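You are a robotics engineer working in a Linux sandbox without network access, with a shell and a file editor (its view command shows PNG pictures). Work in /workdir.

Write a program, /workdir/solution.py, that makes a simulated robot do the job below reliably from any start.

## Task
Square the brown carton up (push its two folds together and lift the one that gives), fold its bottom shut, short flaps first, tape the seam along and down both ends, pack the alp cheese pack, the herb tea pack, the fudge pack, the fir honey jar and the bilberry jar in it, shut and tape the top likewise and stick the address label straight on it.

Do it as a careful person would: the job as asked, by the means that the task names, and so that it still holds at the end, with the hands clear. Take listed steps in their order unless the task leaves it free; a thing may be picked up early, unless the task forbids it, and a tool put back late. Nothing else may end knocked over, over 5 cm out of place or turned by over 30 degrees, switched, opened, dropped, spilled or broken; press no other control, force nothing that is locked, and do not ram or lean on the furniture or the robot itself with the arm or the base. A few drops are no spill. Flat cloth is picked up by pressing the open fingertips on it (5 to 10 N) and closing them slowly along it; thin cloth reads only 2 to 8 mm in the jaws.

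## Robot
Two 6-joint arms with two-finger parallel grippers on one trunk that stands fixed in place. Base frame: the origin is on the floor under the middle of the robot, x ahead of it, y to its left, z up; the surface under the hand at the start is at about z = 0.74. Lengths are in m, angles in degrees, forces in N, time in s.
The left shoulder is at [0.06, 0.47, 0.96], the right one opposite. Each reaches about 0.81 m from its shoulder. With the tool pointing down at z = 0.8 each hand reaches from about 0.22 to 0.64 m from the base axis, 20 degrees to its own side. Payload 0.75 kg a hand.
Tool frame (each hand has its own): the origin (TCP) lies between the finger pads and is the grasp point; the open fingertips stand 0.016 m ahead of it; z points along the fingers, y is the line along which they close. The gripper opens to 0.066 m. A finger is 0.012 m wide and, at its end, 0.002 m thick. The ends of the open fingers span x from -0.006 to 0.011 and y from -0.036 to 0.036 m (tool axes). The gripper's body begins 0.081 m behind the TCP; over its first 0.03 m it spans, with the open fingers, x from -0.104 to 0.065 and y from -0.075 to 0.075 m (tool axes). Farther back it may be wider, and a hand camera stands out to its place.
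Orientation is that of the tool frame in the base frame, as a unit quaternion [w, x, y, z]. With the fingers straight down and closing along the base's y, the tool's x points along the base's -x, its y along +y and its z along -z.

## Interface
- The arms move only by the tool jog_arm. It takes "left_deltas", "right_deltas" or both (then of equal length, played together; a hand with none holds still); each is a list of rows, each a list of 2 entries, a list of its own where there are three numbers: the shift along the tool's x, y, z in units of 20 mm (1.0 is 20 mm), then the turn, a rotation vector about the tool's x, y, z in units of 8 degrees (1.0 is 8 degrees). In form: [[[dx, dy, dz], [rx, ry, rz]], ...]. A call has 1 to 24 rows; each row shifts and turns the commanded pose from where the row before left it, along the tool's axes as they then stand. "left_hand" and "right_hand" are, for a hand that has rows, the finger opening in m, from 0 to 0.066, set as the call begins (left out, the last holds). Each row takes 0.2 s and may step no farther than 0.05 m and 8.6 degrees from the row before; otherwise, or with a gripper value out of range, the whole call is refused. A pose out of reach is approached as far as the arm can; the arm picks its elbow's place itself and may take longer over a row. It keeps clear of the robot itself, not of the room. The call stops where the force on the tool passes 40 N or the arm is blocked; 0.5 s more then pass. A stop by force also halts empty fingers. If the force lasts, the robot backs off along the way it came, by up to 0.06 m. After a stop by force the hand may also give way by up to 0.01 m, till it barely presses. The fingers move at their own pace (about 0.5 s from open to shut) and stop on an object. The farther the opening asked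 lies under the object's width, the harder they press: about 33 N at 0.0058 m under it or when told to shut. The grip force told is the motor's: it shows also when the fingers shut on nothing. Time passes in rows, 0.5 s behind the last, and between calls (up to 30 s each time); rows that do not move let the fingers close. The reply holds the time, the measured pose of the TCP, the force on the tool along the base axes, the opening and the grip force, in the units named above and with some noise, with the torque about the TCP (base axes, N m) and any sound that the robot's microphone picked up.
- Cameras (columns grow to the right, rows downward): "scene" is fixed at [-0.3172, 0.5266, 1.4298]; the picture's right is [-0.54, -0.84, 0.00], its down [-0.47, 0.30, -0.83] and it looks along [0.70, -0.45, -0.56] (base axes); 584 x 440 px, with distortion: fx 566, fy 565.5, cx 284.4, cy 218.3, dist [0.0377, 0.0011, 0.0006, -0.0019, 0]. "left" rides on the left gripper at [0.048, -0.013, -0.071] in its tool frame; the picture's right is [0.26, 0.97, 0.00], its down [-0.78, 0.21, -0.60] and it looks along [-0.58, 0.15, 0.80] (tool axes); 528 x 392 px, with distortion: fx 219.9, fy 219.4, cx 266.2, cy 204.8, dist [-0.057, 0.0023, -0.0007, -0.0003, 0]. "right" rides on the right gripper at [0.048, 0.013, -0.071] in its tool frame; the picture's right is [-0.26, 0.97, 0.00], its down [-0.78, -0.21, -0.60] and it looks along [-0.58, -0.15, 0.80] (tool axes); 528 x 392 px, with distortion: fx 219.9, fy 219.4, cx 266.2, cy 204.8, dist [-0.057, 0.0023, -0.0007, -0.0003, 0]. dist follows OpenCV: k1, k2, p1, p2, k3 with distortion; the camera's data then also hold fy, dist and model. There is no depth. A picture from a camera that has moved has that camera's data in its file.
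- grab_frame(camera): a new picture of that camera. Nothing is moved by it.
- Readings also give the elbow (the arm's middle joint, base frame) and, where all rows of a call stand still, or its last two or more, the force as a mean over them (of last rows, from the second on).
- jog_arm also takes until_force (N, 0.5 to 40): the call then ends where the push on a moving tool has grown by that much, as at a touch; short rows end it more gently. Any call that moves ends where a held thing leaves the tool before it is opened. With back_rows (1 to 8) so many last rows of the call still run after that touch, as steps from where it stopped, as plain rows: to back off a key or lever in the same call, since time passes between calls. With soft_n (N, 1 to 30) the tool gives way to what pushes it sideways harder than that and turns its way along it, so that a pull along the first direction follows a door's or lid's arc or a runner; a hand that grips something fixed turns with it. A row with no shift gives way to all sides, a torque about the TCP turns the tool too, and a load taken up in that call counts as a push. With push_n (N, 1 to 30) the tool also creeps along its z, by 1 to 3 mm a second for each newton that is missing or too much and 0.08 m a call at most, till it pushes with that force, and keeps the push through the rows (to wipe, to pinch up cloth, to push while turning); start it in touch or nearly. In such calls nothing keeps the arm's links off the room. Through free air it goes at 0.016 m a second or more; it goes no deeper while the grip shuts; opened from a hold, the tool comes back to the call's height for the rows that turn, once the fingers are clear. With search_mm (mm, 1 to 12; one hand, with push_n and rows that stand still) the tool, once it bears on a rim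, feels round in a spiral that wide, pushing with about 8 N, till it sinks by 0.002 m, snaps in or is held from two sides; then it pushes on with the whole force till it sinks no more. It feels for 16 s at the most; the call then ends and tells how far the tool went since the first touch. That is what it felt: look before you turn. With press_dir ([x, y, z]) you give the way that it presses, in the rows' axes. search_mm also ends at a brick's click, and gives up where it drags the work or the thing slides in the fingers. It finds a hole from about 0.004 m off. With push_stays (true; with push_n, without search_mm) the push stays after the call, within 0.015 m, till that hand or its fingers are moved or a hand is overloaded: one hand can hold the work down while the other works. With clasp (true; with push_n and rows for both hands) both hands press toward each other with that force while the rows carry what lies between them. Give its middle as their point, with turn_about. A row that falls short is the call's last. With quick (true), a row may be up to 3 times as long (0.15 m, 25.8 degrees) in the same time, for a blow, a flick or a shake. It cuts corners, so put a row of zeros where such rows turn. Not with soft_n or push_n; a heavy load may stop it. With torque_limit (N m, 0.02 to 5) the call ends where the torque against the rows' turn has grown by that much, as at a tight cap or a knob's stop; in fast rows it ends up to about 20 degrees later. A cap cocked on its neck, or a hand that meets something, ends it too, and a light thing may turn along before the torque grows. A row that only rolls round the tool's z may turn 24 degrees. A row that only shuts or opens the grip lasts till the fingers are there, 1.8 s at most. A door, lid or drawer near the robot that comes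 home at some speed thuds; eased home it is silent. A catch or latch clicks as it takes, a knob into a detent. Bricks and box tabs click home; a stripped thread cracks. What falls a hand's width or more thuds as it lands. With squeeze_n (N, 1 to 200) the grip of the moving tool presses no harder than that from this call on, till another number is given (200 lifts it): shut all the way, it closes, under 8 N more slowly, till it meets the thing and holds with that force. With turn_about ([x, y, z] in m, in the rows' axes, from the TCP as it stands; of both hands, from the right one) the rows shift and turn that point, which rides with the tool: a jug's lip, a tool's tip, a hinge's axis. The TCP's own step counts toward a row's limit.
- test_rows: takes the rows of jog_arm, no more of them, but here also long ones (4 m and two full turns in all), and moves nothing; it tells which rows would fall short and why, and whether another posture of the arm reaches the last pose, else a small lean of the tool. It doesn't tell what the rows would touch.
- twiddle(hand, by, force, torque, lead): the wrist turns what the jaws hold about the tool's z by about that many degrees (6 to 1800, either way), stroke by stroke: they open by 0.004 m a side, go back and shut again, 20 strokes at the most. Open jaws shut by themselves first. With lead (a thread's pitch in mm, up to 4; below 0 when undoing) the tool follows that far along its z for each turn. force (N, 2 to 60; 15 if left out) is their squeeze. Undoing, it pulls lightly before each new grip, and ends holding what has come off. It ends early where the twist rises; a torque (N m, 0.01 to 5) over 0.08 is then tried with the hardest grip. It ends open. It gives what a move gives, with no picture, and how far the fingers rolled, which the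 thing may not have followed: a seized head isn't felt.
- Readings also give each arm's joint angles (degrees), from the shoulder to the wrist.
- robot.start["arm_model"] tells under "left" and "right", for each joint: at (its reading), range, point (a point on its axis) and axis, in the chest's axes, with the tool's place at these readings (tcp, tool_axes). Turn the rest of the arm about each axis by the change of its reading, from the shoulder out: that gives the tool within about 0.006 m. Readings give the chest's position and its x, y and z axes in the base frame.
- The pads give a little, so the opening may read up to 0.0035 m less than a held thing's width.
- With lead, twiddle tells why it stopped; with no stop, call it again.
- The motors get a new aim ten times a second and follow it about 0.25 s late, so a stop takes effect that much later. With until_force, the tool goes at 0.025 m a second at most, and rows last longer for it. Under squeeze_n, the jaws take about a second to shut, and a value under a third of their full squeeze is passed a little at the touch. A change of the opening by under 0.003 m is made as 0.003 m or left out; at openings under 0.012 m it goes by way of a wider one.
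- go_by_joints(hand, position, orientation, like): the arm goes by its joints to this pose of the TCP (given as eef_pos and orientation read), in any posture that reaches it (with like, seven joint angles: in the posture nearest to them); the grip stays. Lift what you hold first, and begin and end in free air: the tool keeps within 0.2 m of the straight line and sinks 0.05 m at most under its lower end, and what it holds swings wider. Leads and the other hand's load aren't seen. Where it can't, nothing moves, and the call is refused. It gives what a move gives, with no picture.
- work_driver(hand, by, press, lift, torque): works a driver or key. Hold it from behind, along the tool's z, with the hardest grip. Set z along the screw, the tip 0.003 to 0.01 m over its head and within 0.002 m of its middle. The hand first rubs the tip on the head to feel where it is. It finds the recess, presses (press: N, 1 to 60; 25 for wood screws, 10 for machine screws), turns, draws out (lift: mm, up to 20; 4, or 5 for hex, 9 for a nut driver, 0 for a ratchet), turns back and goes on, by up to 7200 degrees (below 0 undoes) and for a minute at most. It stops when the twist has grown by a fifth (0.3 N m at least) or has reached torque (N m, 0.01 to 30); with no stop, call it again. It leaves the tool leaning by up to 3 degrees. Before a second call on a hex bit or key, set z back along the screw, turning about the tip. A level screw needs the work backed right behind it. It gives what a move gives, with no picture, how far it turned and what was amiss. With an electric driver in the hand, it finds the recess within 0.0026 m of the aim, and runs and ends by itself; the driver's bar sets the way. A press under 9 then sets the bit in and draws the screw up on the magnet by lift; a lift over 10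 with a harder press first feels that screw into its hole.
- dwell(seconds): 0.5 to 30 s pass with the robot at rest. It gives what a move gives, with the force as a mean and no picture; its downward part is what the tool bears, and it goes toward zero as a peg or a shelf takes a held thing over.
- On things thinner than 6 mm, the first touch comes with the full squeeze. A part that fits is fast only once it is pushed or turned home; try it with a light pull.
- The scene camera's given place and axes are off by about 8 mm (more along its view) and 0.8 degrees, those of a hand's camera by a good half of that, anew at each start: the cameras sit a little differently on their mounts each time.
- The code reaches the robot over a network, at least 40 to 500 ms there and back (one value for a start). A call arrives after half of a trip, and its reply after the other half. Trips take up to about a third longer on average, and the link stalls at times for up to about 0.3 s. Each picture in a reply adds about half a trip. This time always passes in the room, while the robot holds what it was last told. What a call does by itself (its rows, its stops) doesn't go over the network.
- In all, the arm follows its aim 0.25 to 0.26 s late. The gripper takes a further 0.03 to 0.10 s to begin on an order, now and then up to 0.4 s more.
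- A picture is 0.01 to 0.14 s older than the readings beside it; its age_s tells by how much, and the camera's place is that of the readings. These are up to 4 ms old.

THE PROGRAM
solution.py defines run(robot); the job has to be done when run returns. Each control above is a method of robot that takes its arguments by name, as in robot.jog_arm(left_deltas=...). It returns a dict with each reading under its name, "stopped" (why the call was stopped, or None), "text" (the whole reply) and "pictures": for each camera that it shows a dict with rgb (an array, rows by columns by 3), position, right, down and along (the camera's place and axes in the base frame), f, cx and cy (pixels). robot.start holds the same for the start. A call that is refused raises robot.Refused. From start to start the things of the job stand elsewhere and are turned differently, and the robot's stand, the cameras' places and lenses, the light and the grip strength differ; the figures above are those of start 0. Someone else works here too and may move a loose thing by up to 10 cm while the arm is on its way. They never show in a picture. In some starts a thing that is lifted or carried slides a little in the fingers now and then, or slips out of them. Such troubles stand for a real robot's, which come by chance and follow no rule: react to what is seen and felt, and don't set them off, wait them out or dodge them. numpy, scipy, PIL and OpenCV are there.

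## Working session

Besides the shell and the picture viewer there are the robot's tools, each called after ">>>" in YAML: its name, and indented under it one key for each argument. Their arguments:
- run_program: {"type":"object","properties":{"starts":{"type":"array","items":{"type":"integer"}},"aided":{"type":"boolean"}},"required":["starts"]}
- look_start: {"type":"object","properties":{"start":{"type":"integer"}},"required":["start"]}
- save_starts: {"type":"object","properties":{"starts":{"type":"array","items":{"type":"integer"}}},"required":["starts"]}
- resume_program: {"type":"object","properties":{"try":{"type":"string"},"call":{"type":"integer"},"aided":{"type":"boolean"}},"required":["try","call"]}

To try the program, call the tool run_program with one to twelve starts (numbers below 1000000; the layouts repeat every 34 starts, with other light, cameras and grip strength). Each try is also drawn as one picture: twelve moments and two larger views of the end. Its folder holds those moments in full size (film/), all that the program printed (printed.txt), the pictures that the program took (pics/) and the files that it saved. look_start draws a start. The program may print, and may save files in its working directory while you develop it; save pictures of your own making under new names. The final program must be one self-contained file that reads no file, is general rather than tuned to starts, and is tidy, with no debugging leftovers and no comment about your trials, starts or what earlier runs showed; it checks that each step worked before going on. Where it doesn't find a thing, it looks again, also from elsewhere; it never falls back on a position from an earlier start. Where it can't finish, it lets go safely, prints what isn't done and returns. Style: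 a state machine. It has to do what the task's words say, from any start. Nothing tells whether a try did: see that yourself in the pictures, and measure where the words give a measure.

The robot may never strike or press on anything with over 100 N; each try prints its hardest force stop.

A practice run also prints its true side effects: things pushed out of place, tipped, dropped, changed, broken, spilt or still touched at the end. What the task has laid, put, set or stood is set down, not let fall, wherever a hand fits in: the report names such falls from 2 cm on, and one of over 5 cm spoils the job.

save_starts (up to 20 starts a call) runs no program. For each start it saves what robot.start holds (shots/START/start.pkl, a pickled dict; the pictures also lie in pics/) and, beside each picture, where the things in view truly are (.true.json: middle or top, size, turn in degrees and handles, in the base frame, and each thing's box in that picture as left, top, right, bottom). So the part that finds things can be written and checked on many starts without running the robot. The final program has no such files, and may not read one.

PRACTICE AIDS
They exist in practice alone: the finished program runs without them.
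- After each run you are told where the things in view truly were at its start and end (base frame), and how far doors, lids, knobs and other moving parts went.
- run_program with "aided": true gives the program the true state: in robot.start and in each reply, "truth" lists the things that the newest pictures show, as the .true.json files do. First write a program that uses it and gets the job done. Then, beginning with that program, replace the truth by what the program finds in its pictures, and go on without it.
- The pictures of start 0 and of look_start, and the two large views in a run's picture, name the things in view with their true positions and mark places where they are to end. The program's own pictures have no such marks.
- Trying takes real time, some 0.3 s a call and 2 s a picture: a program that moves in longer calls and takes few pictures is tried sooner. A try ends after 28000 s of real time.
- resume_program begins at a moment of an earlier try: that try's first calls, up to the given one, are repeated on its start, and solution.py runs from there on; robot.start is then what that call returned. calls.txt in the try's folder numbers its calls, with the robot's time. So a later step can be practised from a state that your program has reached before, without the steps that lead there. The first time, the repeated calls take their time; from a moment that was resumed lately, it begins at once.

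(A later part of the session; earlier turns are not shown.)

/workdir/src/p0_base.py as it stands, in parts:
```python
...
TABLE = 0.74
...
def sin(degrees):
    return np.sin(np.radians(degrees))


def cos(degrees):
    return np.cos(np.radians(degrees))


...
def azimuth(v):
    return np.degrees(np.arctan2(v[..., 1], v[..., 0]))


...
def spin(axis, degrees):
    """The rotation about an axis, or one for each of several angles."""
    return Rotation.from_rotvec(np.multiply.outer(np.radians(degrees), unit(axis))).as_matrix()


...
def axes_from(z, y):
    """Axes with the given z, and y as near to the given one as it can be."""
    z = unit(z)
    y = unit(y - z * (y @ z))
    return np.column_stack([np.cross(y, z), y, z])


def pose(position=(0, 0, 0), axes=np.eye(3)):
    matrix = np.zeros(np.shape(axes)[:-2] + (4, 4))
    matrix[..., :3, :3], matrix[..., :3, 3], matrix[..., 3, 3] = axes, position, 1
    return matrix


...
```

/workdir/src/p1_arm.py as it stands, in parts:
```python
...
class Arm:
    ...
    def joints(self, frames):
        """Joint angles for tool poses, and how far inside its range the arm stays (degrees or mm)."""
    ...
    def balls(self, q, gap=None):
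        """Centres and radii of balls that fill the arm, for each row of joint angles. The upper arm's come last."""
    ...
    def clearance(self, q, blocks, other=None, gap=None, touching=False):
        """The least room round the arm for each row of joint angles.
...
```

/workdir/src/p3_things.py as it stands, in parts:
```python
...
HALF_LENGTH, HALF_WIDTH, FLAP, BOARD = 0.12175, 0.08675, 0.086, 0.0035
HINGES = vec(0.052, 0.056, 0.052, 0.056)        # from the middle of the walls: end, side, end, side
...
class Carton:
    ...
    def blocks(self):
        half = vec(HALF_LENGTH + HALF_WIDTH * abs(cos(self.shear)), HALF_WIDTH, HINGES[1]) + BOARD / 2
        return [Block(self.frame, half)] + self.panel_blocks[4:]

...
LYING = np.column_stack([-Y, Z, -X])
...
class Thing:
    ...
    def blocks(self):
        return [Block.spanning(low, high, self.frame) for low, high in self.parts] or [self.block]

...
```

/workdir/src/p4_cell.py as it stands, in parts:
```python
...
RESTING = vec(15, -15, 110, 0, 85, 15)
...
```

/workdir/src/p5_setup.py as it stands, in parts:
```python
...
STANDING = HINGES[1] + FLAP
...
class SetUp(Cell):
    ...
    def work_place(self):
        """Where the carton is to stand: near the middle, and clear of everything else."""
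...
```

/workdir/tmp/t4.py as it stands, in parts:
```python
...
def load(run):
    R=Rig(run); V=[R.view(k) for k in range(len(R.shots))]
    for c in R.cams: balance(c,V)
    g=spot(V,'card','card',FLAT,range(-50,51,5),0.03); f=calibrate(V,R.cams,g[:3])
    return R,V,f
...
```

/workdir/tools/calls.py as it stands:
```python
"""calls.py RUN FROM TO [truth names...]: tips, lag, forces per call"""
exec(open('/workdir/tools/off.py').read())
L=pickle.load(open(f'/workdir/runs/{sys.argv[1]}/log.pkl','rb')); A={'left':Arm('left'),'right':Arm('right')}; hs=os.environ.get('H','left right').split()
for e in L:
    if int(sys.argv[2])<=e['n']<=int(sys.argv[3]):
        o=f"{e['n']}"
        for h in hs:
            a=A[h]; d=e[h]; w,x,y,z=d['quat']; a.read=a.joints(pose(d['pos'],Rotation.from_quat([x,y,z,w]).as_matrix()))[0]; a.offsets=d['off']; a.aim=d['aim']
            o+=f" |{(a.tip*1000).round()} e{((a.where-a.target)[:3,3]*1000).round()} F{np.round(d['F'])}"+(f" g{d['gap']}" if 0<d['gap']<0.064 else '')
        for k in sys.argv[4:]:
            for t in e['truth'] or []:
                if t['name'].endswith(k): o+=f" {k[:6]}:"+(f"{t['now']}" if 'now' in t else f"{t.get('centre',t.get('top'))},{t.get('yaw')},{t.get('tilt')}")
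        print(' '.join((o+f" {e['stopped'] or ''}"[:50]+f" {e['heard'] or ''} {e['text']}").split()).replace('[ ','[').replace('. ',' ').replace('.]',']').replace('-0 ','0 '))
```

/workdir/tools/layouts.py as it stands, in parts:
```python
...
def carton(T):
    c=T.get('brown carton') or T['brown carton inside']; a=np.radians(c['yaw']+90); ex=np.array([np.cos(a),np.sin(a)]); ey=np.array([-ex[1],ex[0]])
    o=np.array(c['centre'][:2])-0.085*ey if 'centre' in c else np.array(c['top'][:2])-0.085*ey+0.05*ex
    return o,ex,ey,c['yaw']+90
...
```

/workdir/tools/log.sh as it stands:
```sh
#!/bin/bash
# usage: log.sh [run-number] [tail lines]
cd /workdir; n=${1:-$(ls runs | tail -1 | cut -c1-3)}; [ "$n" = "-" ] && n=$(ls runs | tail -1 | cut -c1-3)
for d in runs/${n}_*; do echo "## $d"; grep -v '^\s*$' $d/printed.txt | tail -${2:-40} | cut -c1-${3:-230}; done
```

>>> resume_program:
  try: "046_start19"
  call: 37
  aided: true

```text
start 19: the program ran to its end; ended at 182 s after 60 calls; force stops 0; side effects: none; picture: runs/053_start19/film.png
truly, at the start (base frame, m): brown carton middle [0.454, 0.193, 0.742], turned -85.0 degrees; alp cheese pack middle [0.413, 0.384, 0.761], turned 50.0 degrees; brown carton inside top [0.404, 0.189, 0.828], turned -85.0 degrees; herb tea pack middle [0.594, 0.365, 0.762], turned -34.0 degrees; fudge pack middle [0.616, 0.505, 0.756], turned 20.0 degrees; fir honey jar middle [0.458, 0.491, 0.764], turned 47.0 degrees; bilberry jar middle [0.714, 0.472, 0.764], turned -84.0 degrees; address label middle [0.527, -0.366, 0.815], turned -110.0 degrees; brown carton back bottom flap middle [0.37, 0.015, 0.752], turned to 0.0 degrees (shut 90.0, open 0.0); brown carton front bottom flap middle [0.355,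 0.185, 0.742], turned to 0.0 degrees (shut 90.0, open 0.0); brown carton back wall middle [0.468, 0.023, 0.752], turned to 178.0 degrees (shut 90.0, open 0.0); brown carton left bottom flap middle [0.356, 0.22, 0.749], turned to 0.0 degrees (shut 90.0, open 0.0); brown carton left wall middle [0.451, 0.228, 0.749], turned to 2.0 degrees (shut 90.0, open 0.0); brown carton back top flap middle [0.567, 0.032, 0.752], turned to 0.0 degrees (shut 90.0, open 0.0); brown carton front top flap middle [0.552, 0.201, 0.742], turned to 0.0 degrees (shut 90.0, open 0.0); brown carton left top flap middle [0.546, 0.236, 0.749], turned to 0.0 degrees (shut 90.0, open 0.0)
truly, at the end (base frame, m): brown carton middle [0.463, 0.124, 0.742], turned -94.0 degrees; alp cheese pack middle [0.413, 0.384, 0.761], turned 50.0 degrees; herb tea pack middle [0.594, 0.365, 0.762], turned -34.0 degrees; fudge pack middle [0.616, 0.505, 0.756], turned 20.0 degrees; fir honey jar middle [0.458, 0.491, 0.764], turned 47.0 degrees; bilberry jar middle [0.714, 0.472, 0.764], turned -84.0 degrees; address label middle [0.527, -0.366, 0.815], turned -110.0 degrees; brown carton back bottom flap middle [0.365, 0.14, 0.915], turned to 0.0 degrees (shut 90.0, open 0.0); brown carton back wall middle [0.463, 0.133, 0.915], turned to 86.8 degrees (shut 90.0, open 0.0); brown carton right wall middle [0.455, 0.007, 0.829], turned to 93.2 degrees (shut 90.0, open 0.0); brown carton right bottom flap middle [0.36, 0.014, 0.828], turned to -0.1 degrees (shut 90.0, open 0.0); brown carton back top flap middle [0.562, 0.127, 0.915], turned to 0.0 degrees (shut 90.0, open 0.0); brown carton left bottom flap middle [0.377, 0.257, 0.828], turned to 0.1 degrees (shut 90.0, open 0.0); brown carton right top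 flap middle [0.549, 0.0, 0.828], turned to -0.0 degrees (shut 90.0, open 0.0); brown carton left wall middle [0.472, 0.25, 0.828], turned to 93.2 degrees (shut 90.0, open 0.0); brown carton left top flap middle [0.566, 0.244, 0.828], turned to 0.0 degrees (shut 90.0, open 0.0)
truly, parts that move: brown carton back bottom flap turns from 90 (shut) to 0 (open) degrees: 0 at the start, 0 to 0 on the way, 0 at the end; brown carton front bottom flap turns from 90 (shut) to 0 (open) degrees: 0 at the start, 0 to 1.2 on the way, 1.1 at the end; brown carton back wall turns from 90 (shut) to 0 (open) degrees: 178 at the start, 45 to 178 on the way, 86.8 at the end; brown carton left bottom flap turns from 90 (shut) to 0 (open) degrees: 0 at the start, 0 to 0.1 on the way, 0.1 at the end; brown carton left wall turns from 90 (shut) to 0 (open) degrees: 2 at the start, 2 to 135 on the way, 93.2 at the end; brown carton back top flap turns from 90 (shut) to 0 (open) degrees: 0 at the start, 0 to 0 on the way, 0 at the end; brown carton front top flap turns from 90 (shut) to 0 (open) degrees: 0 at the start, 0 to 0 on the way, 0 at the end; brown carton left top flap turns from 90 (shut) to 0 (open) degrees: 0 at the start, 0 to 0 on the way, 0 at the end
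```

```bash
cd /workdir; bash tools/log.sh - 40; python tools/calls.py 053_start19 46 140 "left wall" | cut -c1-130
```

```text
## runs/053_start19
[37 54s] square
[41 58s] dict_values([(0.025, 26, -20, 0), (-0.036, 0, -20, 0)])
[46 67s] table [0 0 -0.001] [0 0 -0]
[51 74s] lag 10 0.0009 8.1
[52 76s] lag 20 0.0025 17.8
[53 78s] lag 30 0.0032 28.2
[54 79s] 42.0 40.6
[55 81s] 54.0 54.5
[56 82s] 64.0 66.8
[57 83s] 74.0 77.2
[58 84s] 84.0 86.9
[64 94s] box [0.474 0.092 0.828] az 90 sh 83 [0 0 -0 0] sup 0.78 | true [0.468 0.086 0.828] az 89 up -0.00 bW97 lW83 rW83
[65 98s] 1 135.0
[67 102s] rest 81.0 [0.464 0.038 0.827] az 92 up -0.00 bW99 lW81 rW81
[69 102s] rest 80.8 [0.464 0.038 0.827] az 92 up -0.00 bW99 lW81 rW81
[71 102s] rest 80.8 [0.464 0.038 0.827] az 92 up -0.00 bW99 lW81 rW81
[75 126s] 15 135.0
[77 130s] rest 91.1 [0.463 0.12 0.828] az 87 up -0.00 bW89 lW91 rW91
[79 130s] rest 91.1 [0.463 0.12 0.828] az 87 up -0.00 bW89 lW91 rW91
[81 130s] rest 91.1 [0.463 0.12 0.828] az 87 up -0.00 bW89 lW91 rW91
[86 161s] 50 135.0
[88 166s] rest 93.2 [0.463 0.13 0.827] az 86 up -0.00 bW87 lW93 rW93
[90 166s] rest 93.2 [0.463 0.13 0.827] az 86 up -0.00 bW87 lW93 rW93
[92 166s] rest 93.2 [0.463 0.13 0.827] az 86 up -0.00 bW87 lW93 rW93
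[97 182s] box [0.471 0.11 0.826] az 87 sh 79 [0 0 -0 0] sup 0.32 | true [0.463 0.13 0.828] az 86 up -0.00 bW87 lW93 rW93
EXC Trouble('the carton does not show where it should be') [('drive', 1501), ('step', 1431), ('square', 1346), ('find_carton', 1102)]
calls 97 real 143s cpu 2s
46 |[469 325 739] e[-3 -3 0] F[-1 -1 -2] |[447 -71 747] e[0 1 0] F[0 1 -2] left w:2.0
47 |[469 325 739] e[-3 -3 1] F[0 -1 -2] |[448 -71 756] e[0 1 -2] F[2 1 -2] left w:2.0
48 |[477 321 743] e[4 0 4] F[-4 11 1] |[450 -64 758] e[3 0 -0] F[-6 -15 1] left w:2.0
49 |[478 321 742] e[5 1 3] F[-4 12 2] |[449 -64 760] e[2 0 -8] F[2 -11 -3] left w:2.6
50 |[480 322 743] e[7 1 4] F[-3 18 -1] |[450 -63 763] e[3 1 -6] F[2 -15 -2] left w:3.7
51 |[480 322 743] e[7 2 4] F[-3 16 0] |[449 -61 776] e[2 0 -6] F[-3 -17 -2] left w:8.1
52 |[480 322 743] e[8 2 4] F[1 13 1] |[448 -56 804] e[2 -1 -7] F[-2 -13 -2] left w:17.8
53 |[480 322 742] e[7 2 4] F[0 12 -2] |[447 -44 834] e[2 -2 -5] F[-1 -13 2] left w:28.2
54 |[478 322 742] e[5 2 3] F[-2 9 4] |[447 -25 868] e[1 -3 -3] F[0 -8 2] left w:40.6
55 |[474 320 744] e[1 1 -2] F[-3 6 0] |[444 0 896] e[-1 -3 -2] F[0 -5 2] left w:54.5
56 |[477 295 746] e[2 0 -2] F[-3 7 1] |[443 3 915] e[-3 1 1] F[5 0 5] left w:66.8
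57 |[481 261 749] e[3 -1 -2] F[-4 5 -0] |[444 -6 927] e[-4 2 0] F[5 2 6] left w:77.2
58 |[481 227 748] e[0 -2 -3] F[-5 5 -0] |[446 -12 933] e[-4 2 -0] F[4 2 5] left w:86.9
59 |[483 227 748] e[2 -2 -3] F[-2 1 0] |[446 -16 932] e[-4 -2 -1] F[1 -1 10] left w:85.6
60 |[478 257 796] e[0 -2 -4] F[5 -1 -3] |[446 -16 932] e[-4 -3 -1] F[-1 -1 8] left w:83.5
61 |[429 210 1026] e[0 -2 -1] F[1 0 -2] |[446 -17 932] e[-4 -3 -1] F[-1 -2 7] left w:83.2
62 |[429 210 1027] e[0 -2 0] F[1 0 -1] |[446 -17 932] e[-4 -3 -1] F[0 -1 7] left w:83.2
65 |[429 209 1028] e[0 -2 2] F[2 0 -1] |[443 125 887] e[5 -6 11] F[-7 -14 18] left w:135.0
66 |[429 209 1030] e[1 -2 3] F[2 -1 -2] |[450 -82 913] e[-3 -1 -4] F[4 4 -1] left w:81.1
68 |[429 209 1031] e[1 -2 5] F[2 -1 -2] |[450 -83 913] e[-4 -2 -3] F[3 2 -1] left w:80.8
70 |[430 209 1032] e[1 -2 6] F[2 -1 -0] |[450 -83 913] e[-4 -3 -3] F[3 2 -1] left w:80.8
72 |[430 209 1033] e[1 -3 6] F[1 0 0] |[450 -84 914] e[-4 -3 -2] F[3 2 -2] left w:80.8
73 |[430 209 1033] e[1 -3 7] F[0 -1 -0] |[450 -26 929] e[-1 -1 -2] F[-4 -4 0] left w:90.0
74 |[430 209 1034] e[1 -3 7] F[1 0 -0] |[439 127 871] e[1 -4 -4] F[-5 -11 13] left w:135.0
75 |[430 209 1034] e[1 -3 8] F[1 0 0] |[439 127 871] e[1 -4 -4] F[-5 -9 13] left w:135.0
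76 |[430 208 1035] e[1 -3 8] F[0 0 -1] |[453 -80 912] e[-1 0 -5] F[5 3 -2] left w:91.1
78 |[430 208 1035] e[1 -3 9] F[1 0 -0] |[452 -81 912] e[-2 0 -4] F[4 3 -1] left w:91.1
80 |[429 209 1036] e[0 -3 9] F[2 0 0] |[452 -81 913] e[-2 -1 -4] F[3 2 -0] left w:91.1
82 |[429 209 1036] e[0 -3 9] F[0 0 -0] |[452 -81 913] e[-2 -1 -3] F[2 2 -2] left w:91.1
83 |[429 209 1036] e[0 -3 9] F[0 -1 -0] |[449 -26 929] e[-2 0 -1] F[-4 -4 1] left w:91.1
84 |[429 209 1036] e[0 -3 10] F[0 0 -1] |[435 123 855] e[-3 -8 -20] F[-6 -9 4]
85 |[429 209 1036] e[0 -2 10] F[0 0 -0] |[435 124 855] e[-3 -7 -20] F[-4 -7 4]
86 |[429 209 1036] e[0 -2 10] F[0 0 0] |[435 124 855] e[-3 -7 -20] F[-2 -6 4]
87 |[429 209 1037] e[0 -2 10] F[0 0 -0] |[454 -81 913] e[0 0 -3] F[5 4 -1] left w:93.2
89 |[430 209 1037] e[1 -2 10] F[0 0 -1] |[453 -81 913] e[-1 -1 -3] F[4 3 -1] left w:93.2
91 |[430 209 1037] e[1 -2 11] F[0 0 -0] |[453 -82 914] e[0 -1 -2] F[4 2 -2] left w:93.2
93 |[430 209 1037] e[1 -2 11] F[0 0 1] |[453 -82 915] e[-1 -1 -1] F[2 3 -1] left w:93.2
94 |[409 177 1039] e[2 0 3] F[0 0 -3] |[423 -42 1010] e[0 -1 -4] F[0 0 -3] left w:93.2
```

```bash
cd /workdir; cat tools/off.py
```

```text
"""offline access to a run's pictures"""
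import sys,glob,json,pickle,time,os
exec(''.join(open(f).read() for f in sorted(glob.glob('/workdir/src/p[0-9]_*.py'))))
np.set_printoptions(precision=3,suppress=True,linewidth=220)
def rawpic(f):
    d=json.load(open(f[:-4]+'.json')); d['rgb']=cv2.imread(f)[...,::-1].copy(); return d
class Rig:
    def __init__(s,run):
        s.dir=f'/workdir/runs/{run}'; s.shots=pickle.load(open(s.dir+'/shots.pkl','rb'))
        files=sorted((f for f in glob.glob(s.dir+'/pics/*.png') if not os.path.basename(f).startswith('000_')),key=lambda f:int(os.path.basename(f).split('_')[0]))
        s.files=files[len(files)-len(s.shots):]
        s.arms=[Arm('left'),Arm('right')]; s.cams=[Camera('left',s.arms[0]),Camera('right',s.arms[1]),Camera('scene')]
        s.truth={t['name']:t for e in s.shots for t in e['truth'] or []}
    def view(s,k):
        e=s.shots[k]
        for a,q,l in zip(s.arms,e['read'],e['load']): a.read=q; a.load=l
        v=View([c for c in s.cams if c.name==e['cam']][0],rawpic(s.files[k]),s.arms,e['gap']); v.truth={t['name']:t for t in e['truth'] or []}; v.n=e['n']; return v
def flat_true(T):
    c=T['brown carton']; a=c['yaw']+90; return np.r_[(vec(*c['centre'])-0.085*heading(a+90))[:2],a]
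def draw(v,shapes,colour=None,col=(255,0,255)):
    im=v.rgb[...,::-1].copy()
    if colour: im=(im*(0.35+0.65*v.likeness(colour)[...,None])).astype(np.uint8)
    im[(v.open==0)&(np.indices(v.open.shape).sum(0)%4==0)]=(160,60,0)
    for sh in shapes:
        f,p,w=rim_marks(sh,0.006); loc=placed(np.linalg.inv(v.frame()),sh); P=np.einsum('nk,nkj->nj',p,loc[f]); u=v.pixels(P)
        ok=(P[:,2]>0.02)&(first_hit(loc,v.rays(u))>P[:,2]-0.006)
        for x,y in u[ok]:
            if 0<=x<im.shape[1]-1 and 0<=y<im.shape[0]-1: cv2.circle(im,(int(round(x*8)),int(round(y*8))),7,col,-1,cv2.LINE_AA,3)
    return im
def sheet(ims,cols,scale=0.6,name='/workdir/tmp/m.png'):
    w,h=int(528*scale),int(392*scale); ims=[cv2.resize(i,(w,h),interpolation=cv2.INTER_AREA) for i in ims]; ims+=[ims[0]*0]*(-len(ims)%cols)
    cv2.imwrite(name,np.vstack([np.hstack(ims[i:i+cols]) for i in range(0,len(ims),cols)]))
def survey(st):
    cal=pickle.load(open('/workdir/tmp/cal.pkl','rb'))[st]; r=Rig(f'044_start{st}')
    for a,o in zip(r.arms,cal[0]): a.offsets=o
    for c,(k,t) in zip(r.cams,cal[1]): c.correction,c.table_colour=k,t
    r.V=[r.view(k) for k in range(len(r.shots))]; r.flat=cal[2]; r.fix=on_table(*cal[2])@np.linalg.inv(on_table(*flat_true(r.truth))); return r
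def crop(v,shapes,centre,size=0.2,out=380,colour=None):
    loc=within(v.frame(),centre); u=v.pixels(loc); k=out/(2*size*v.focus[0]/np.linalg.norm(loc)); M=np.array([[k,0,out/2-k*u[0]],[0,k,out/2-k*u[1]]])
    im=v.rgb[...,::-1]
    if colour: im=(im*(0.35+0.65*v.likeness(colour)[...,None])).astype(np.uint8)
    im=cv2.warpAffine(np.ascontiguousarray(im),M,(out,out),flags=cv2.INTER_CUBIC)
    for sh in shapes:
        f,p,w=rim_marks(sh,size/35); L=placed(np.linalg.inv(v.frame()),sh); P=np.einsum('nk,nkj->nj',p,L[f]); q=v.pixels(P)
        ok=(P[:,2]>0.02)&(first_hit(L,v.rays(q))>P[:,2]-0.004)
        for x,y in np.clip(q[ok]*k+M[:,2],-99,9999): cv2.circle(im,(int(x*8),int(y*8)),7,(255,255,0),-1,cv2.LINE_AA,3)
    return im
def tiles(ims,cols,name='/workdir/tmp/m.png'):
    ims=list(ims)+[ims[0]*0]*(-len(ims)%cols); cv2.imwrite(name,np.vstack([np.hstack(ims[i:i+cols]) for i in range(0,len(ims),cols)]))
def nearest(V,p,n):
    def cost(v):
        loc=within(v.frame(),p); return np.linalg.norm(loc)/v.focus[0]*220+9*(v.sample(v.open,v.pixels(loc)[None])[0]<.9 or loc[2]<0)+0.2*np.linalg.norm(loc[:2])/np.linalg.norm(loc)
    return sorted(V,key=cost)[:n]
import types
def fake(st,cls):
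    sys.path.insert(0,'/workdir/tools'); import layouts as LY
    T=LY.layout(st); c=cls(types.SimpleNamespace(start=pickle.load(open(f'/workdir/shots/{st}/start.pkl','rb'))))
    o,_,_,a=LY.carton(T); c.flat=np.r_[o,a]; c.loose=[]; c.missing=[]
    for g in c.goods+[c.gun,c.label]:
        t=T.get(g.name if g is not c.gun else 'red tape gun')
        if not t: c.missing.append(g.name); continue
        F=on_table(*t['centre'][:2],t['yaw']+90*(g is c.label))
        if g is c.gun: F=F@pose((0.141,-0.051,0))
        g.place=np.r_[F[:2,3],wrap(azimuth(F[:3,0]))]; c.loose.append(g)
    foot=T['leaflet']['centre'][0]-0.115 if 'leaflet' in T else 0.66
    c.edge=foot-0.42; c.fixed=[Block.spanning((0,-0.36,-0.1),(0.2,0.36,0.31),pose((foot-0.01,0,TABLE),spin(Y,22)))]
    for a in c.arms: a.aim=RESTING.copy()
    return c
```

```bash
cd /workdir; cat >> tools/off.py <<'EOF'
class _Load(pickle.Unpickler):
    def persistent_load(s,name): return None if name=='tap' else globals()[name]
def snap(run,n): return _Load(open(f'/workdir/runs/{run}/snap_{n}.pkl','rb')).load()
def say(*a): print(' '.join(' '.join(map(str,a)).split()).replace('[ ','[').replace('. ',' ').replace('.]',']'))
EOF
cat > tmp/t1.py <<'EOF'
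exec(open('/workdir/tools/off.py').read())
j=snap('046_start19',68); left=j.left
start, goal = j.carton.frame, j.work_place(); print(start[:3,3],goal,j.edge)
yaw = azimuth(-start[:3, 2])
stages = [(0, 0, 0, 0), (15, 0.1, 0, 0.01), (40, 0.3, 0.15, 0.025), (65, 0.55, 0.45, 0.04),(85, 0.8, 0.8, 0.03), (90, 1, 1, 0.02), (90, 1, 1, 0.008)]
frames = [pose((*(start[:2, 3] + moved * (goal[:2] - start[:2, 3])),TABLE + lift + STANDING * sin(pitch) + (HALF_WIDTH + BOARD / 2) * cos(pitch)),spin(Z, yaw + turned * (goal[2] - 90 - yaw)) @ spin(Y, pitch) @ LYING) for pitch, moved, turned, lift in stages]
def way(slant, roll):
    grip = pose((0, HALF_WIDTH, HINGES[1] + 0.072), spin(Y, slant) @ axes_from(-Z, Y) @ spin(Z, roll))
    return [frames[0] @ grip @ pose(-0.05 * Z)] + [frame @ grip for frame in frames]
for sl in (-36,-24,0,24,36):
  for r in (0,180):
    q,m=left.joints(np.array(way(sl,r))); say(sl,r,m.round(),q[0].round(),q[3].round(),q[-1].round(),(1000*left.clearance(q,j.blocks(carton=False),j.right.balls(RESTING),0.04,True)).round())
EOF
python tmp/t1.py
```

```text
[0.46  0.074 0.828] [  0.42   0.01 145.  ] 0.32999999999999985
-36 0 [31 26 32 18 43 43 38 36] [76 26 138 -137 78 79] [58 7 97 -49 28 -5] [46 19 80 -9 46 15] [23 49 129 234 266 264 256 254]
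-36 180 [31 26 32 -7 6 -10 2 3] [76 26 138 -137 78 -101] [58 7 97 -49 28 175] [46 19 80 -9 46 -165] [23 49 129 234 259 250 252 254]
-24 0 [37 35 40 36 31 34 40 40] [83 29 129 -117 79 71] [62 12 88 -49 46 -5] [45 26 65 -4 66 11] [14 49 127 245 281 280 272 270]
-24 180 [37 35 38 -7 4 -10 -1 -1] [83 29 129 -117 79 -109] [62 12 88 -49 46 175] [45 26 65 -4 66 -169] [14 49 127 245 239 230 232 233]
0 0 [28 27 42 39 -44 -46 -25 -20] [87 38 105 -91 89 54] [67 27 63 -49 80 -9] [44 54 11 -0 115 9] [9 46 125 241 236 229 231 232]
0 180 [28 27 20 -3 -44 -46 -25 -20] [87 38 105 -91 89 -126] [67 27 63 -49 80 171] [44 54 11 -0 115 -171] [9 46 125 218 205 195 197 198]
24 0 [14 16 25 -16 -110 -113 -92 -88] [85 52 75 -77 106 39] [67 57 11 -60 116 -28] [42 58 11 4 134 10] [16 49 128 217 206 200 201 202]
24 180 [14 16 8 -16 -110 -113 -92 -88] [85 52 75 -77 106 -141] [67 57 11 -60 116 152] [42 58 11 4 134 -170] [16 49 128 206 195 187 188 188]
36 0 [4 9 12 -47 -136 -139 -119 -115] [82 62 55 -75 117 30] [66 59 11 -65 125 -29] [42 61 11 7 143 11] [28 49 132 215 191 186 187 189]
36 180 [4 9 2 -47 -136 -139 -119 -115] [82 62 55 -75 117 -150] [66 59 11 -65 125 151] [42 61 11 7 143 -169] [28 49 132 201 191 186 187 189]
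```

```bash
cd /workdir; for f in tapelib e14 e16 e17 e18; do echo "#### $f"; cat exp/$f.py; done
```

```text
#### tapelib
class T:
    def __init__(s,b,top=0.941):
        s.b=b; b.gsign=-1; b.pic('scene','right'); c,B=box_true(b); s.t=unit(B[:,1]*A(1,1,0)); s.c=A(c[0],c[1],top); s.l=np.cross(Z,s.t)
        r=gun_rel(b); s.rel=(A(r[0][0],0.033,r[0][2]),r[1]); b.at['right']=s.rel[0]; s.cor=np.zeros(3)
    def at(s,a,z,g,lat=0): return tool_for(s.rel,s.c+a*s.t+z*Z+lat*s.l+s.cor,gun_pose(s.t,g))
    def st(s,tag):
        b=s.b; g=gun_true(b); r=gun_rel(b); cc,BB=box_true(b); d=g[0]-cc
        print(tag,'n',b.n,'s,lat,z',A(d@BB[:,1],d@BB[:,2],g[0][2]-s.c[2]).round(3),'g',np.degrees(np.arcsin(-g[1][:,0]@s.t)).round(),'rel',r[0].round(3),'F',(b.force('right')@np.column_stack([s.t,s.l,Z])).round(0),'box',cc.round(3),BB[:,0].round(2),b.now('back bottom flap'),b.now('front bottom flap'),b.r['stopped'] or '',*[f'{k}:{v}' for k,v in b.r.items() if 'sound' in k or 'hear' in k])
#### e14
def run(robot):
    b=Bot(robot,DQ1).resume('026_start1',128); b.gsign=-1
    b.go('left',b.aim('left')[0]+A(0.022,-0.008,0.004),F={'left':(0,0,-10)},rows=4,hold=2); b.show()
    b.pic('scene','left','right'); c,B=box_true(b); box_show(b); t=unit(B[:,1]*A(1,1,0)); c=A(c[0],c[1],0.941); l=np.cross(Z,t)
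    g,R=b.aim('right')
    b.path({'right':[(g+d,R) for d in(A(0.003,0,0.03),A(0.02,0,0.09),A(0.04,0,0.15),A(0.04,0,0.27))]},step=0.015,hold=2); gun_show(b)
    b.stay(hold=15); gun_show(b); rel=gun_rel(b)
    cor=np.zeros(3)
    def at(s,z,g): return tool_for(rel,c+s*t+z*Z+cor,gun_pose(t,g))
    def where(): d=gun_true(b)[0]-c; return A(d@t,d@l,d[2])
    def st(tag):
        g=gun_true(b); r=gun_rel(b); cc,BB=box_true(b); d=g[0]-cc
        print(tag,'n',b.n,'s,lat,z',A(d@BB[:,1],d@BB[:,2],g[0][2]-0.941).round(3),'axis',(BB.T@g[1][:,2]).round(2),'rel',r[0].round(3),'F',(b.force('right')@np.column_stack([t,l,Z])).round(0),b.force('left').round(0),'box',cc.round(3),b.now('back bottom flap'),b.now('front bottom flap'),b.r['stopped'] or '')
    b.at['right']=rel[0]
    b.path({'right':[(A(0.42,-0.33,1.05),Rz(-60)@R),(A(0.43,-0.33,1.05),Rz(-118)@R),tool_for(rel,(0.49,-0.24,0.89),gun_pose(t,0))]},hold=2,free=True); b.pic('right','scene'); rel=gun_rel(b); st('ready')
    for k in range(2):
        b.go('right',*at(-0.15,-0.045,0),hold=2,step=0.015); st('near'); e=A(-0.15,0,-0.045)-where(); cor+=e[1]*l+e[2]*Z+e[0]*t
    b.pic('scene')
    b.go('right',*at(-0.136,-0.045,0),hold=5,rows=5,F={'right':3*t}); st('wall')
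    b.go('right',*at(-0.136,-0.005,0),hold=1,step=0.005); st('up'); b.pic('scene','left')
    for a,g in((30,3),(60,6),(90,10)):
        n=-np.cos(np.radians(a))*t+np.sin(np.radians(a))*Z
        b.go('right',*at(-0.1235-0.0125*np.cos(np.radians(a)),0.004+0.0125*np.sin(np.radians(a)),g),rows=3,F={'right':-n*(3+a/45)}); st(a)
    for s,g in((-0.08,15),(-0.03,15),(0.01,15)):
        b.go('right',*at(s,0.0125,g),step=0.006,hold=1); st(s); cor-=0.7*where()[1]*l
    b.pic('scene','left','right')
    b.save()
#### e16
def run(robot):
    b=Bot(robot,DQ1).resume('029_start1',159); k=T(b); t=k.t; k.st('start')
    R=lean(42,80,0); p=k.c-0.0*t-0.066*k.l
    q=ik('left',*tip(p+0.05*Z-0.03*k.l,R),b.qt['left'])[0]; print(q,b.qt['left'])
    b.jgo({'left':ik('left',*tip(p+0.08*Z-0.1*k.l,R),q)[0]},left_hand=0); b.go('left',*tip(p+0.01*Z,R),hold=1)
    b.go('left',*tip(p+0.002*Z,R),rows=5,hold=2,F={'left':(0,0,-12)}); k.st('held'); b.show(); b.pic('scene')
    for s,g in((0.06,25),(0.12,38)):
        b.go('right',*k.at(s,0.0125,g),step=0.006,hold=1,F={'right':-3*Z}); k.st(s)
    for a,g in((60,44),(30,50),(0,55)):
        n=np.cos(np.radians(a))*t+np.sin(np.radians(a))*Z
        b.go('right',*k.at(0.1235+0.0125*np.cos(np.radians(a)),0.004+0.0125*np.sin(np.radians(a)),g),rows=3,hold=1,F={'right':-n*3}); k.st(a)
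    for z,f in((-0.01,3),(-0.02,4),(-0.03,5),(-0.04,5),(-0.05,5),(-0.06,5),(-0.075,5)):
        b.go('right',*k.at(0.136,z,55),step=0.005,hold=1,F={'right':-t*f}); k.st(z)
    b.pic('left','scene')
    for s in(0.145,0.16,0.175):
        b.go('right',*k.at(s,-0.07,55),step=0.005,hold=1,F={'right':(0,0,0)}); k.st(s)
    b.go('right',*k.at(0.17,0.04,50),hold=1); k.st('up');b.go('right',*k.at(-0.05,0.08,20),hold=1); k.st('up'); b.pic('scene')
    b.save()
#### e17
def run(robot):
    b=Bot(robot,DQ1).resume('030_start1',167); k=T(b); t=k.t; k.rel=(A(0.142,0.033,0.145),k.rel[1]); k.st('start')
    for s,z,g,f in((0.128,0.0125,42,0),(0.136,0.010,45,0),(0.14,0.003,48,0),(0.138,-0.005,50,1),(0.136,-0.012,52,2),(0.136,-0.02,52,3),(0.136,-0.03,52,3),(0.136,-0.04,52,3),(0.136,-0.05,52,3),(0.136,-0.06,52,3),(0.136,-0.075,52,3)):
        b.go('right',*k.at(s,z,g),step=0.004,hold=1,F={'right':-t*f-(3*Z if z>0 else 0)}); k.st((s,z))
    for s in(0.14,0.16):
        b.go('right',*k.at(s,-0.07,52),step=0.005,hold=1,F={'right':(0,0,0)}); k.st(s)
    b.go('right',*k.at(0.16,0.04,50),hold=1); k.st('up');b.go('right',*k.at(-0.05,0.08,20),hold=1); k.st('up')
    b.by('left',(0,0.02,0.06),F={'left':(0,0,0)})
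    b.jgo({'left':ik('left',*look_pose('left',(0.17,0.1,1.0),(0.25,-0.04,0.9),-Z),b.qt['left'])[0]}); b.pic('scene','left')
    b.save()
#### e18
def run(robot):
    b=Bot(robot,DQ1).resume('031_start1',176); k=T(b); t=k.t; k.rel=(A(0.140,0.033,0.147),k.rel[1]); k.st('start')
    for z,g,f in((-0.03,52,6),(-0.01,52,6),(-0.045,52,6),(-0.045,52,9),(-0.01,52,9),(-0.01,70,6),(-0.045,70,6)):
        b.go('right',*k.at(0.136,z,g),step=0.004,rows=3,hold=1,F={'right':-t*f}); k.st((z,g,f))
    b.go('right',*k.at(0.15,-0.04,60),step=0.005,hold=1,F={'right':(0,0,0)})
    b.go('right',*k.at(0.15,0.04,50),hold=1); k.st('up')
    for g in(0,-20,-35):
        b.go('right',*k.at(0.0,0.04,g),hold=1,F={'right':(0,0,0)}); k.st('up')
        b.go('right',*k.at(0.0,0.0125,g),step=0.005,hold=1,F={'right':-5*Z}); k.st(('down',g))
        b.go('right',*k.at(0.07,0.0125,g),step=0.006,hold=1); k.st(('along',g))
        b.go('right',*k.at(0.06,0.04,g),hold=1,F={'right':(0,0,0)})
    b.pic('scene')
    b.path({'right':[k.at(-0.1,0.08,0),(A(0.43,-0.36,1.05),Rz(-112)@DOWN@Rz(180)),(A(0.35,-0.4,1.0),Rz(-60)@DOWN@Rz(180)),(A(0.3,-0.36,0.9),DOWN@Rz(180))]}); b.grip('right',0.066); k.st('dropped')
    b.jgo({'right':ik('right',A(0.3,-0.4,1.05),DOWN)[0]})
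    b.jgo({'right':ik('right',*look_pose('right',(0.53,-0.27,1.0),(0.47,-0.14,0.86),Z),b.qt['right'])[0]}); b.pic('right')
    b.save()
```

```bash
cd /workdir; for f in e21 e24 e25; do echo "#### $f"; cat exp/$f.py; done; ls runs | head -44 | tr '\n' ' '
```

```text
#### e21
def main(robot):
    b=Bot(robot,DQ1).resume('037_start1',224); b.pic('scene','right','left'); c,B=box_true(b)
    AL={'left':52,'right':45}
    hand=lambda h,c,B,p,back=0: vhand(h,c,B,p,1,back,AL[h])
    def F(B,f): d=B@unit((0,0.1235,0.0885)); return {'left':-f*d,'right':f*d}
    b.stay(hold=3,left_hand=0.066,right_hand=0.066)
    b.both(*[hand(h,c,B,-35) for h in SIDE],rows=10,hold=2,F=F(B,13))
    P=turn_path(c,B,1,A(0.37,-0.03,0.97),90,A(0.37,-0.02,0.804),90)
    for a,e in((1,6),(6,21),(21,36),(36,42)):
        b.path({h:[hand(h,*p) for p in P[a:e]] for h in SIDE},step=0.015,F=F(P[a][1],13),hold=1); b.pic('scene'); c,B=box_true(b); print(e,(c-P[e-1][0]).round(3),np.degrees(Rot.from_matrix(B@P[e-1][1].T).as_rotvec()).round(),b.force('left').round(),b.force('right').round(),[b.r[h+'_finger_force'] for h in SIDE])
    b.lax=1; c,B,p=P[-1]; c=c-0.007*Z
    b.both(*[hand(h,c,B,p) for h in SIDE],rows=4,hold=2); b.both(*[hand(h,c,B,p,0.005) for h in SIDE],rows=6,F=F(B,0)); b.both(*[hand(h,c,B,p,0.06) for h in SIDE]); b.pic('scene','left','right'); box_show(b)
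    c,B=box_true(b); b.lax=0
    b.path({h:[(b.aim(h)[0]+0.12*Z+0.03*Y*-SIDE[h],b.aim(h)[1])] for h in SIDE})
    def pinch(c,B,up=0): return c+B@A(0.11+up,0.12175,0),frame(-Z,B[:,1])
    q=ik('left',*pinch(c,B,0.08),flip=0)[0]; b.jgo({'left':q,'right':ik('right',A(0.3,-0.3,1.05),DOWN)[0]},left_hand=0.04)
    b.go('left',*pinch(c,B),hold=1,step=0.015); b.grip('left',0)
    az=np.degrees(np.arctan2(B[1,1],B[0,1])); c1=A(0.375,-0.03,c[2])
    b.path({'left':[pinch(c+(c1-c)*k,Rz((140-az)*k)@B,0.002) for k in np.linspace(0.1,1,10)]},hold=2); b.grip('left',0.04); b.by('left',0.08*Z); b.pic('scene','left','right'); box_show(b)
    c,B=box_true(b); u,v=B[:,1],B[:,2]; print(v)
    sd={'left':-1,'right':1}; Rt={'left':frame(-Z-0.5*u,-v),'right':frame(-Z,v)}
    def f(th,up=0,r=0.06): return [tip(flap_tip(c,B,1,sd[h]*Z,th,r,0.0,-0.016)+up*Z,Rt[h]) for h in SIDE]
    b.jgo({h:ik(h,*p,flip=0)[0] for h,p in zip(SIDE,f(10,0.08))},left_hand=0,right_hand=0); b.both(*f(10),hold=1)
    for top in(-40,-80):
        b.path({h:[f(t)[i] for t in (-10,-40,top)] for i,h in enumerate(SIDE)},step=0.015,hold=15); b.pic('scene'); box_show(b); print(b.force('left').round(),b.force('right').round())
        b.path({h:[f(t)[i] for t in (-40,-10,10)] for i,h in enumerate(SIDE)},step=0.015,hold=2); b.pic('scene'); box_show(b)
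    b.both(*f(10,0.08)); b.pic('scene','left','right')
#### e24
def lab(b,tag):
    t=[t for t in b.last_truth() if t['name']=='address label']
    print(tag,b.n,[[v for k,v in x.items() if k not in('name','box')] for x in t],'tip',b.tipat('right').round(3),b.force('right').round(),b.r['right_finger_gap'],b.r.get('heard'))
def main(robot):
    b=Bot(robot,DQ1).resume('034_start1',214)
    def tool(az,pitch,sg=1): return Rz(az)@Ry(pitch)@frame(X,sg*Z)
    e=A(0.347,-0.431,0.815); az=-65; d0=Rz(az)@X
    R=max((tool(az,35,s) for s in(1,-1)),key=lambda R:-abs(ik('right',*tip(e,R),flip=0)[0][5]))
    b.jgo({'right':ik('right',A(0.3,-0.4,1.05),DOWN,flip=0)[0]})
    q,m=ik('right',*tip(e-0.03*d0+0.1*Z,R),flip=0); print(q,m)
    b.jgo({'right':q},right_hand=0.03); b.go('right',*tip(e-0.035*d0,R),hold=1); b.pic('right'); lab(b,'pre')
    b.go('right',*tip(e,R),step=0.008,hold=1); b.pic('right'); lab(b,'in')
    b.grip('right',0); b.pic('right'); lab(b,'shut'); b.lax=1
    for d in((0,0,0.01),(0.003,0,0.025),(0.01,0,0.045),(0.025,0,0.07),(0.04,0,0.1),(0.04,0,0.16)):
        b.go('right',*tip(e+A(*d),R),step=0.006,hold=1); b.pic('right'); lab(b,d)
    b.pic('scene')
#### e25
def lab(b,tag):
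    t=[t for t in b.last_truth() if t['name']=='address label']
    print(tag,b.n,[[v for k,v in x.items() if k not in('name','box','size')] for x in t],'tip',b.tipat('right').round(3),b.force('right').round(),b.force('left').round(),b.r['right_finger_gap'],b.r.get('heard'))
def main(robot):
    b=Bot(robot,DQ1).resume('042_start1',235); b.pic('scene'); c,B=box_true(b); box_show(b)
    u=unit(B[:,1]*A(1,1,0)); l=np.cross(Z,u); azu=np.degrees(np.arctan2(u[1],u[0])); c=A(c[0],c[1],0.941); print(azu)
    sg=np.sign(b.aim('right')[1][2,1])
    def tool(az,pitch): return Rz(az)@Ry(pitch)@frame(X,sg*Z)
    m=c+0.04*l; e=m-0.046*u+0.019*l; R=tool(azu-65,20); print('want',m)
    q,mm=ik('right',*tip(e+0.09*Z,R),flip=0); print(q,mm,b.qt['right'])
    b.by('right',0.08*Z)
    ql=ik('left',*look_pose('left',(0.27,0.08,1.09),m,-Z),flip=0); print(ql)
    b.jgo({'right':q,'left':ql[0]},left_hand=0.066); b.pic('left','scene'); lab(b,'above'); b.lax=1
    for z in(0.06,0.04,0.025,0.012,0.006):
        b.go('right',*tip(e+z*Z,R),step=0.006,hold=1); b.pic('left'); lab(b,z)
    RL=lean(35,90); p=m+0.035*u
    b.jgo({'left':ik('left',*tip(p+0.06*Z,RL),flip=0)[0]},left_hand=0); b.go('left',*tip(p+0.003*Z,RL),step=0.01,hold=2,F={'left':(0,0,-8)}); b.pic('scene'); lab(b,'pressed')
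    b.grip('right',0.012); b.pic('right'); lab(b,'open')
    for k in(0.015,0.03,0.06):
        b.go('right',*tip(e+0.008*Z-k*unit(R[:,2]*A(1,1,0)),R),step=0.005,hold=1); b.pic('right'); lab(b,k)
    b.go('right',*tip(e+0.05*Z-0.1*unit(R[:,2]*A(1,1,0)),R))
    b.go('left',*tip(p+0.06*Z,RL),rows=6,F={'left':(0,0,0)}); b.jgo({'left':ql[0]},left_hand=0.066); b.pic('left','scene'); lab(b,'end')
003_start1 004_start1 005_start1 006_start1 006_start3 006_start6 007_start1 008_start1 009_start1 010_start1 011_start1 012_start1 013_start1 014_start1 015_start1 016_start1 017_start1 018_start1 019_start1 020_start1 021_start1 022_start1 023_start1 024_start1 025_start1 026_start1 027_start1 028_start1 029_start1 030_start1 031_start1 032_start1 033_start1 034_start1 035_start1 036_start1 037_start1 038_start1 039_start1 040_start1 041_start1 042_start1 043_start1 044_start0 
```

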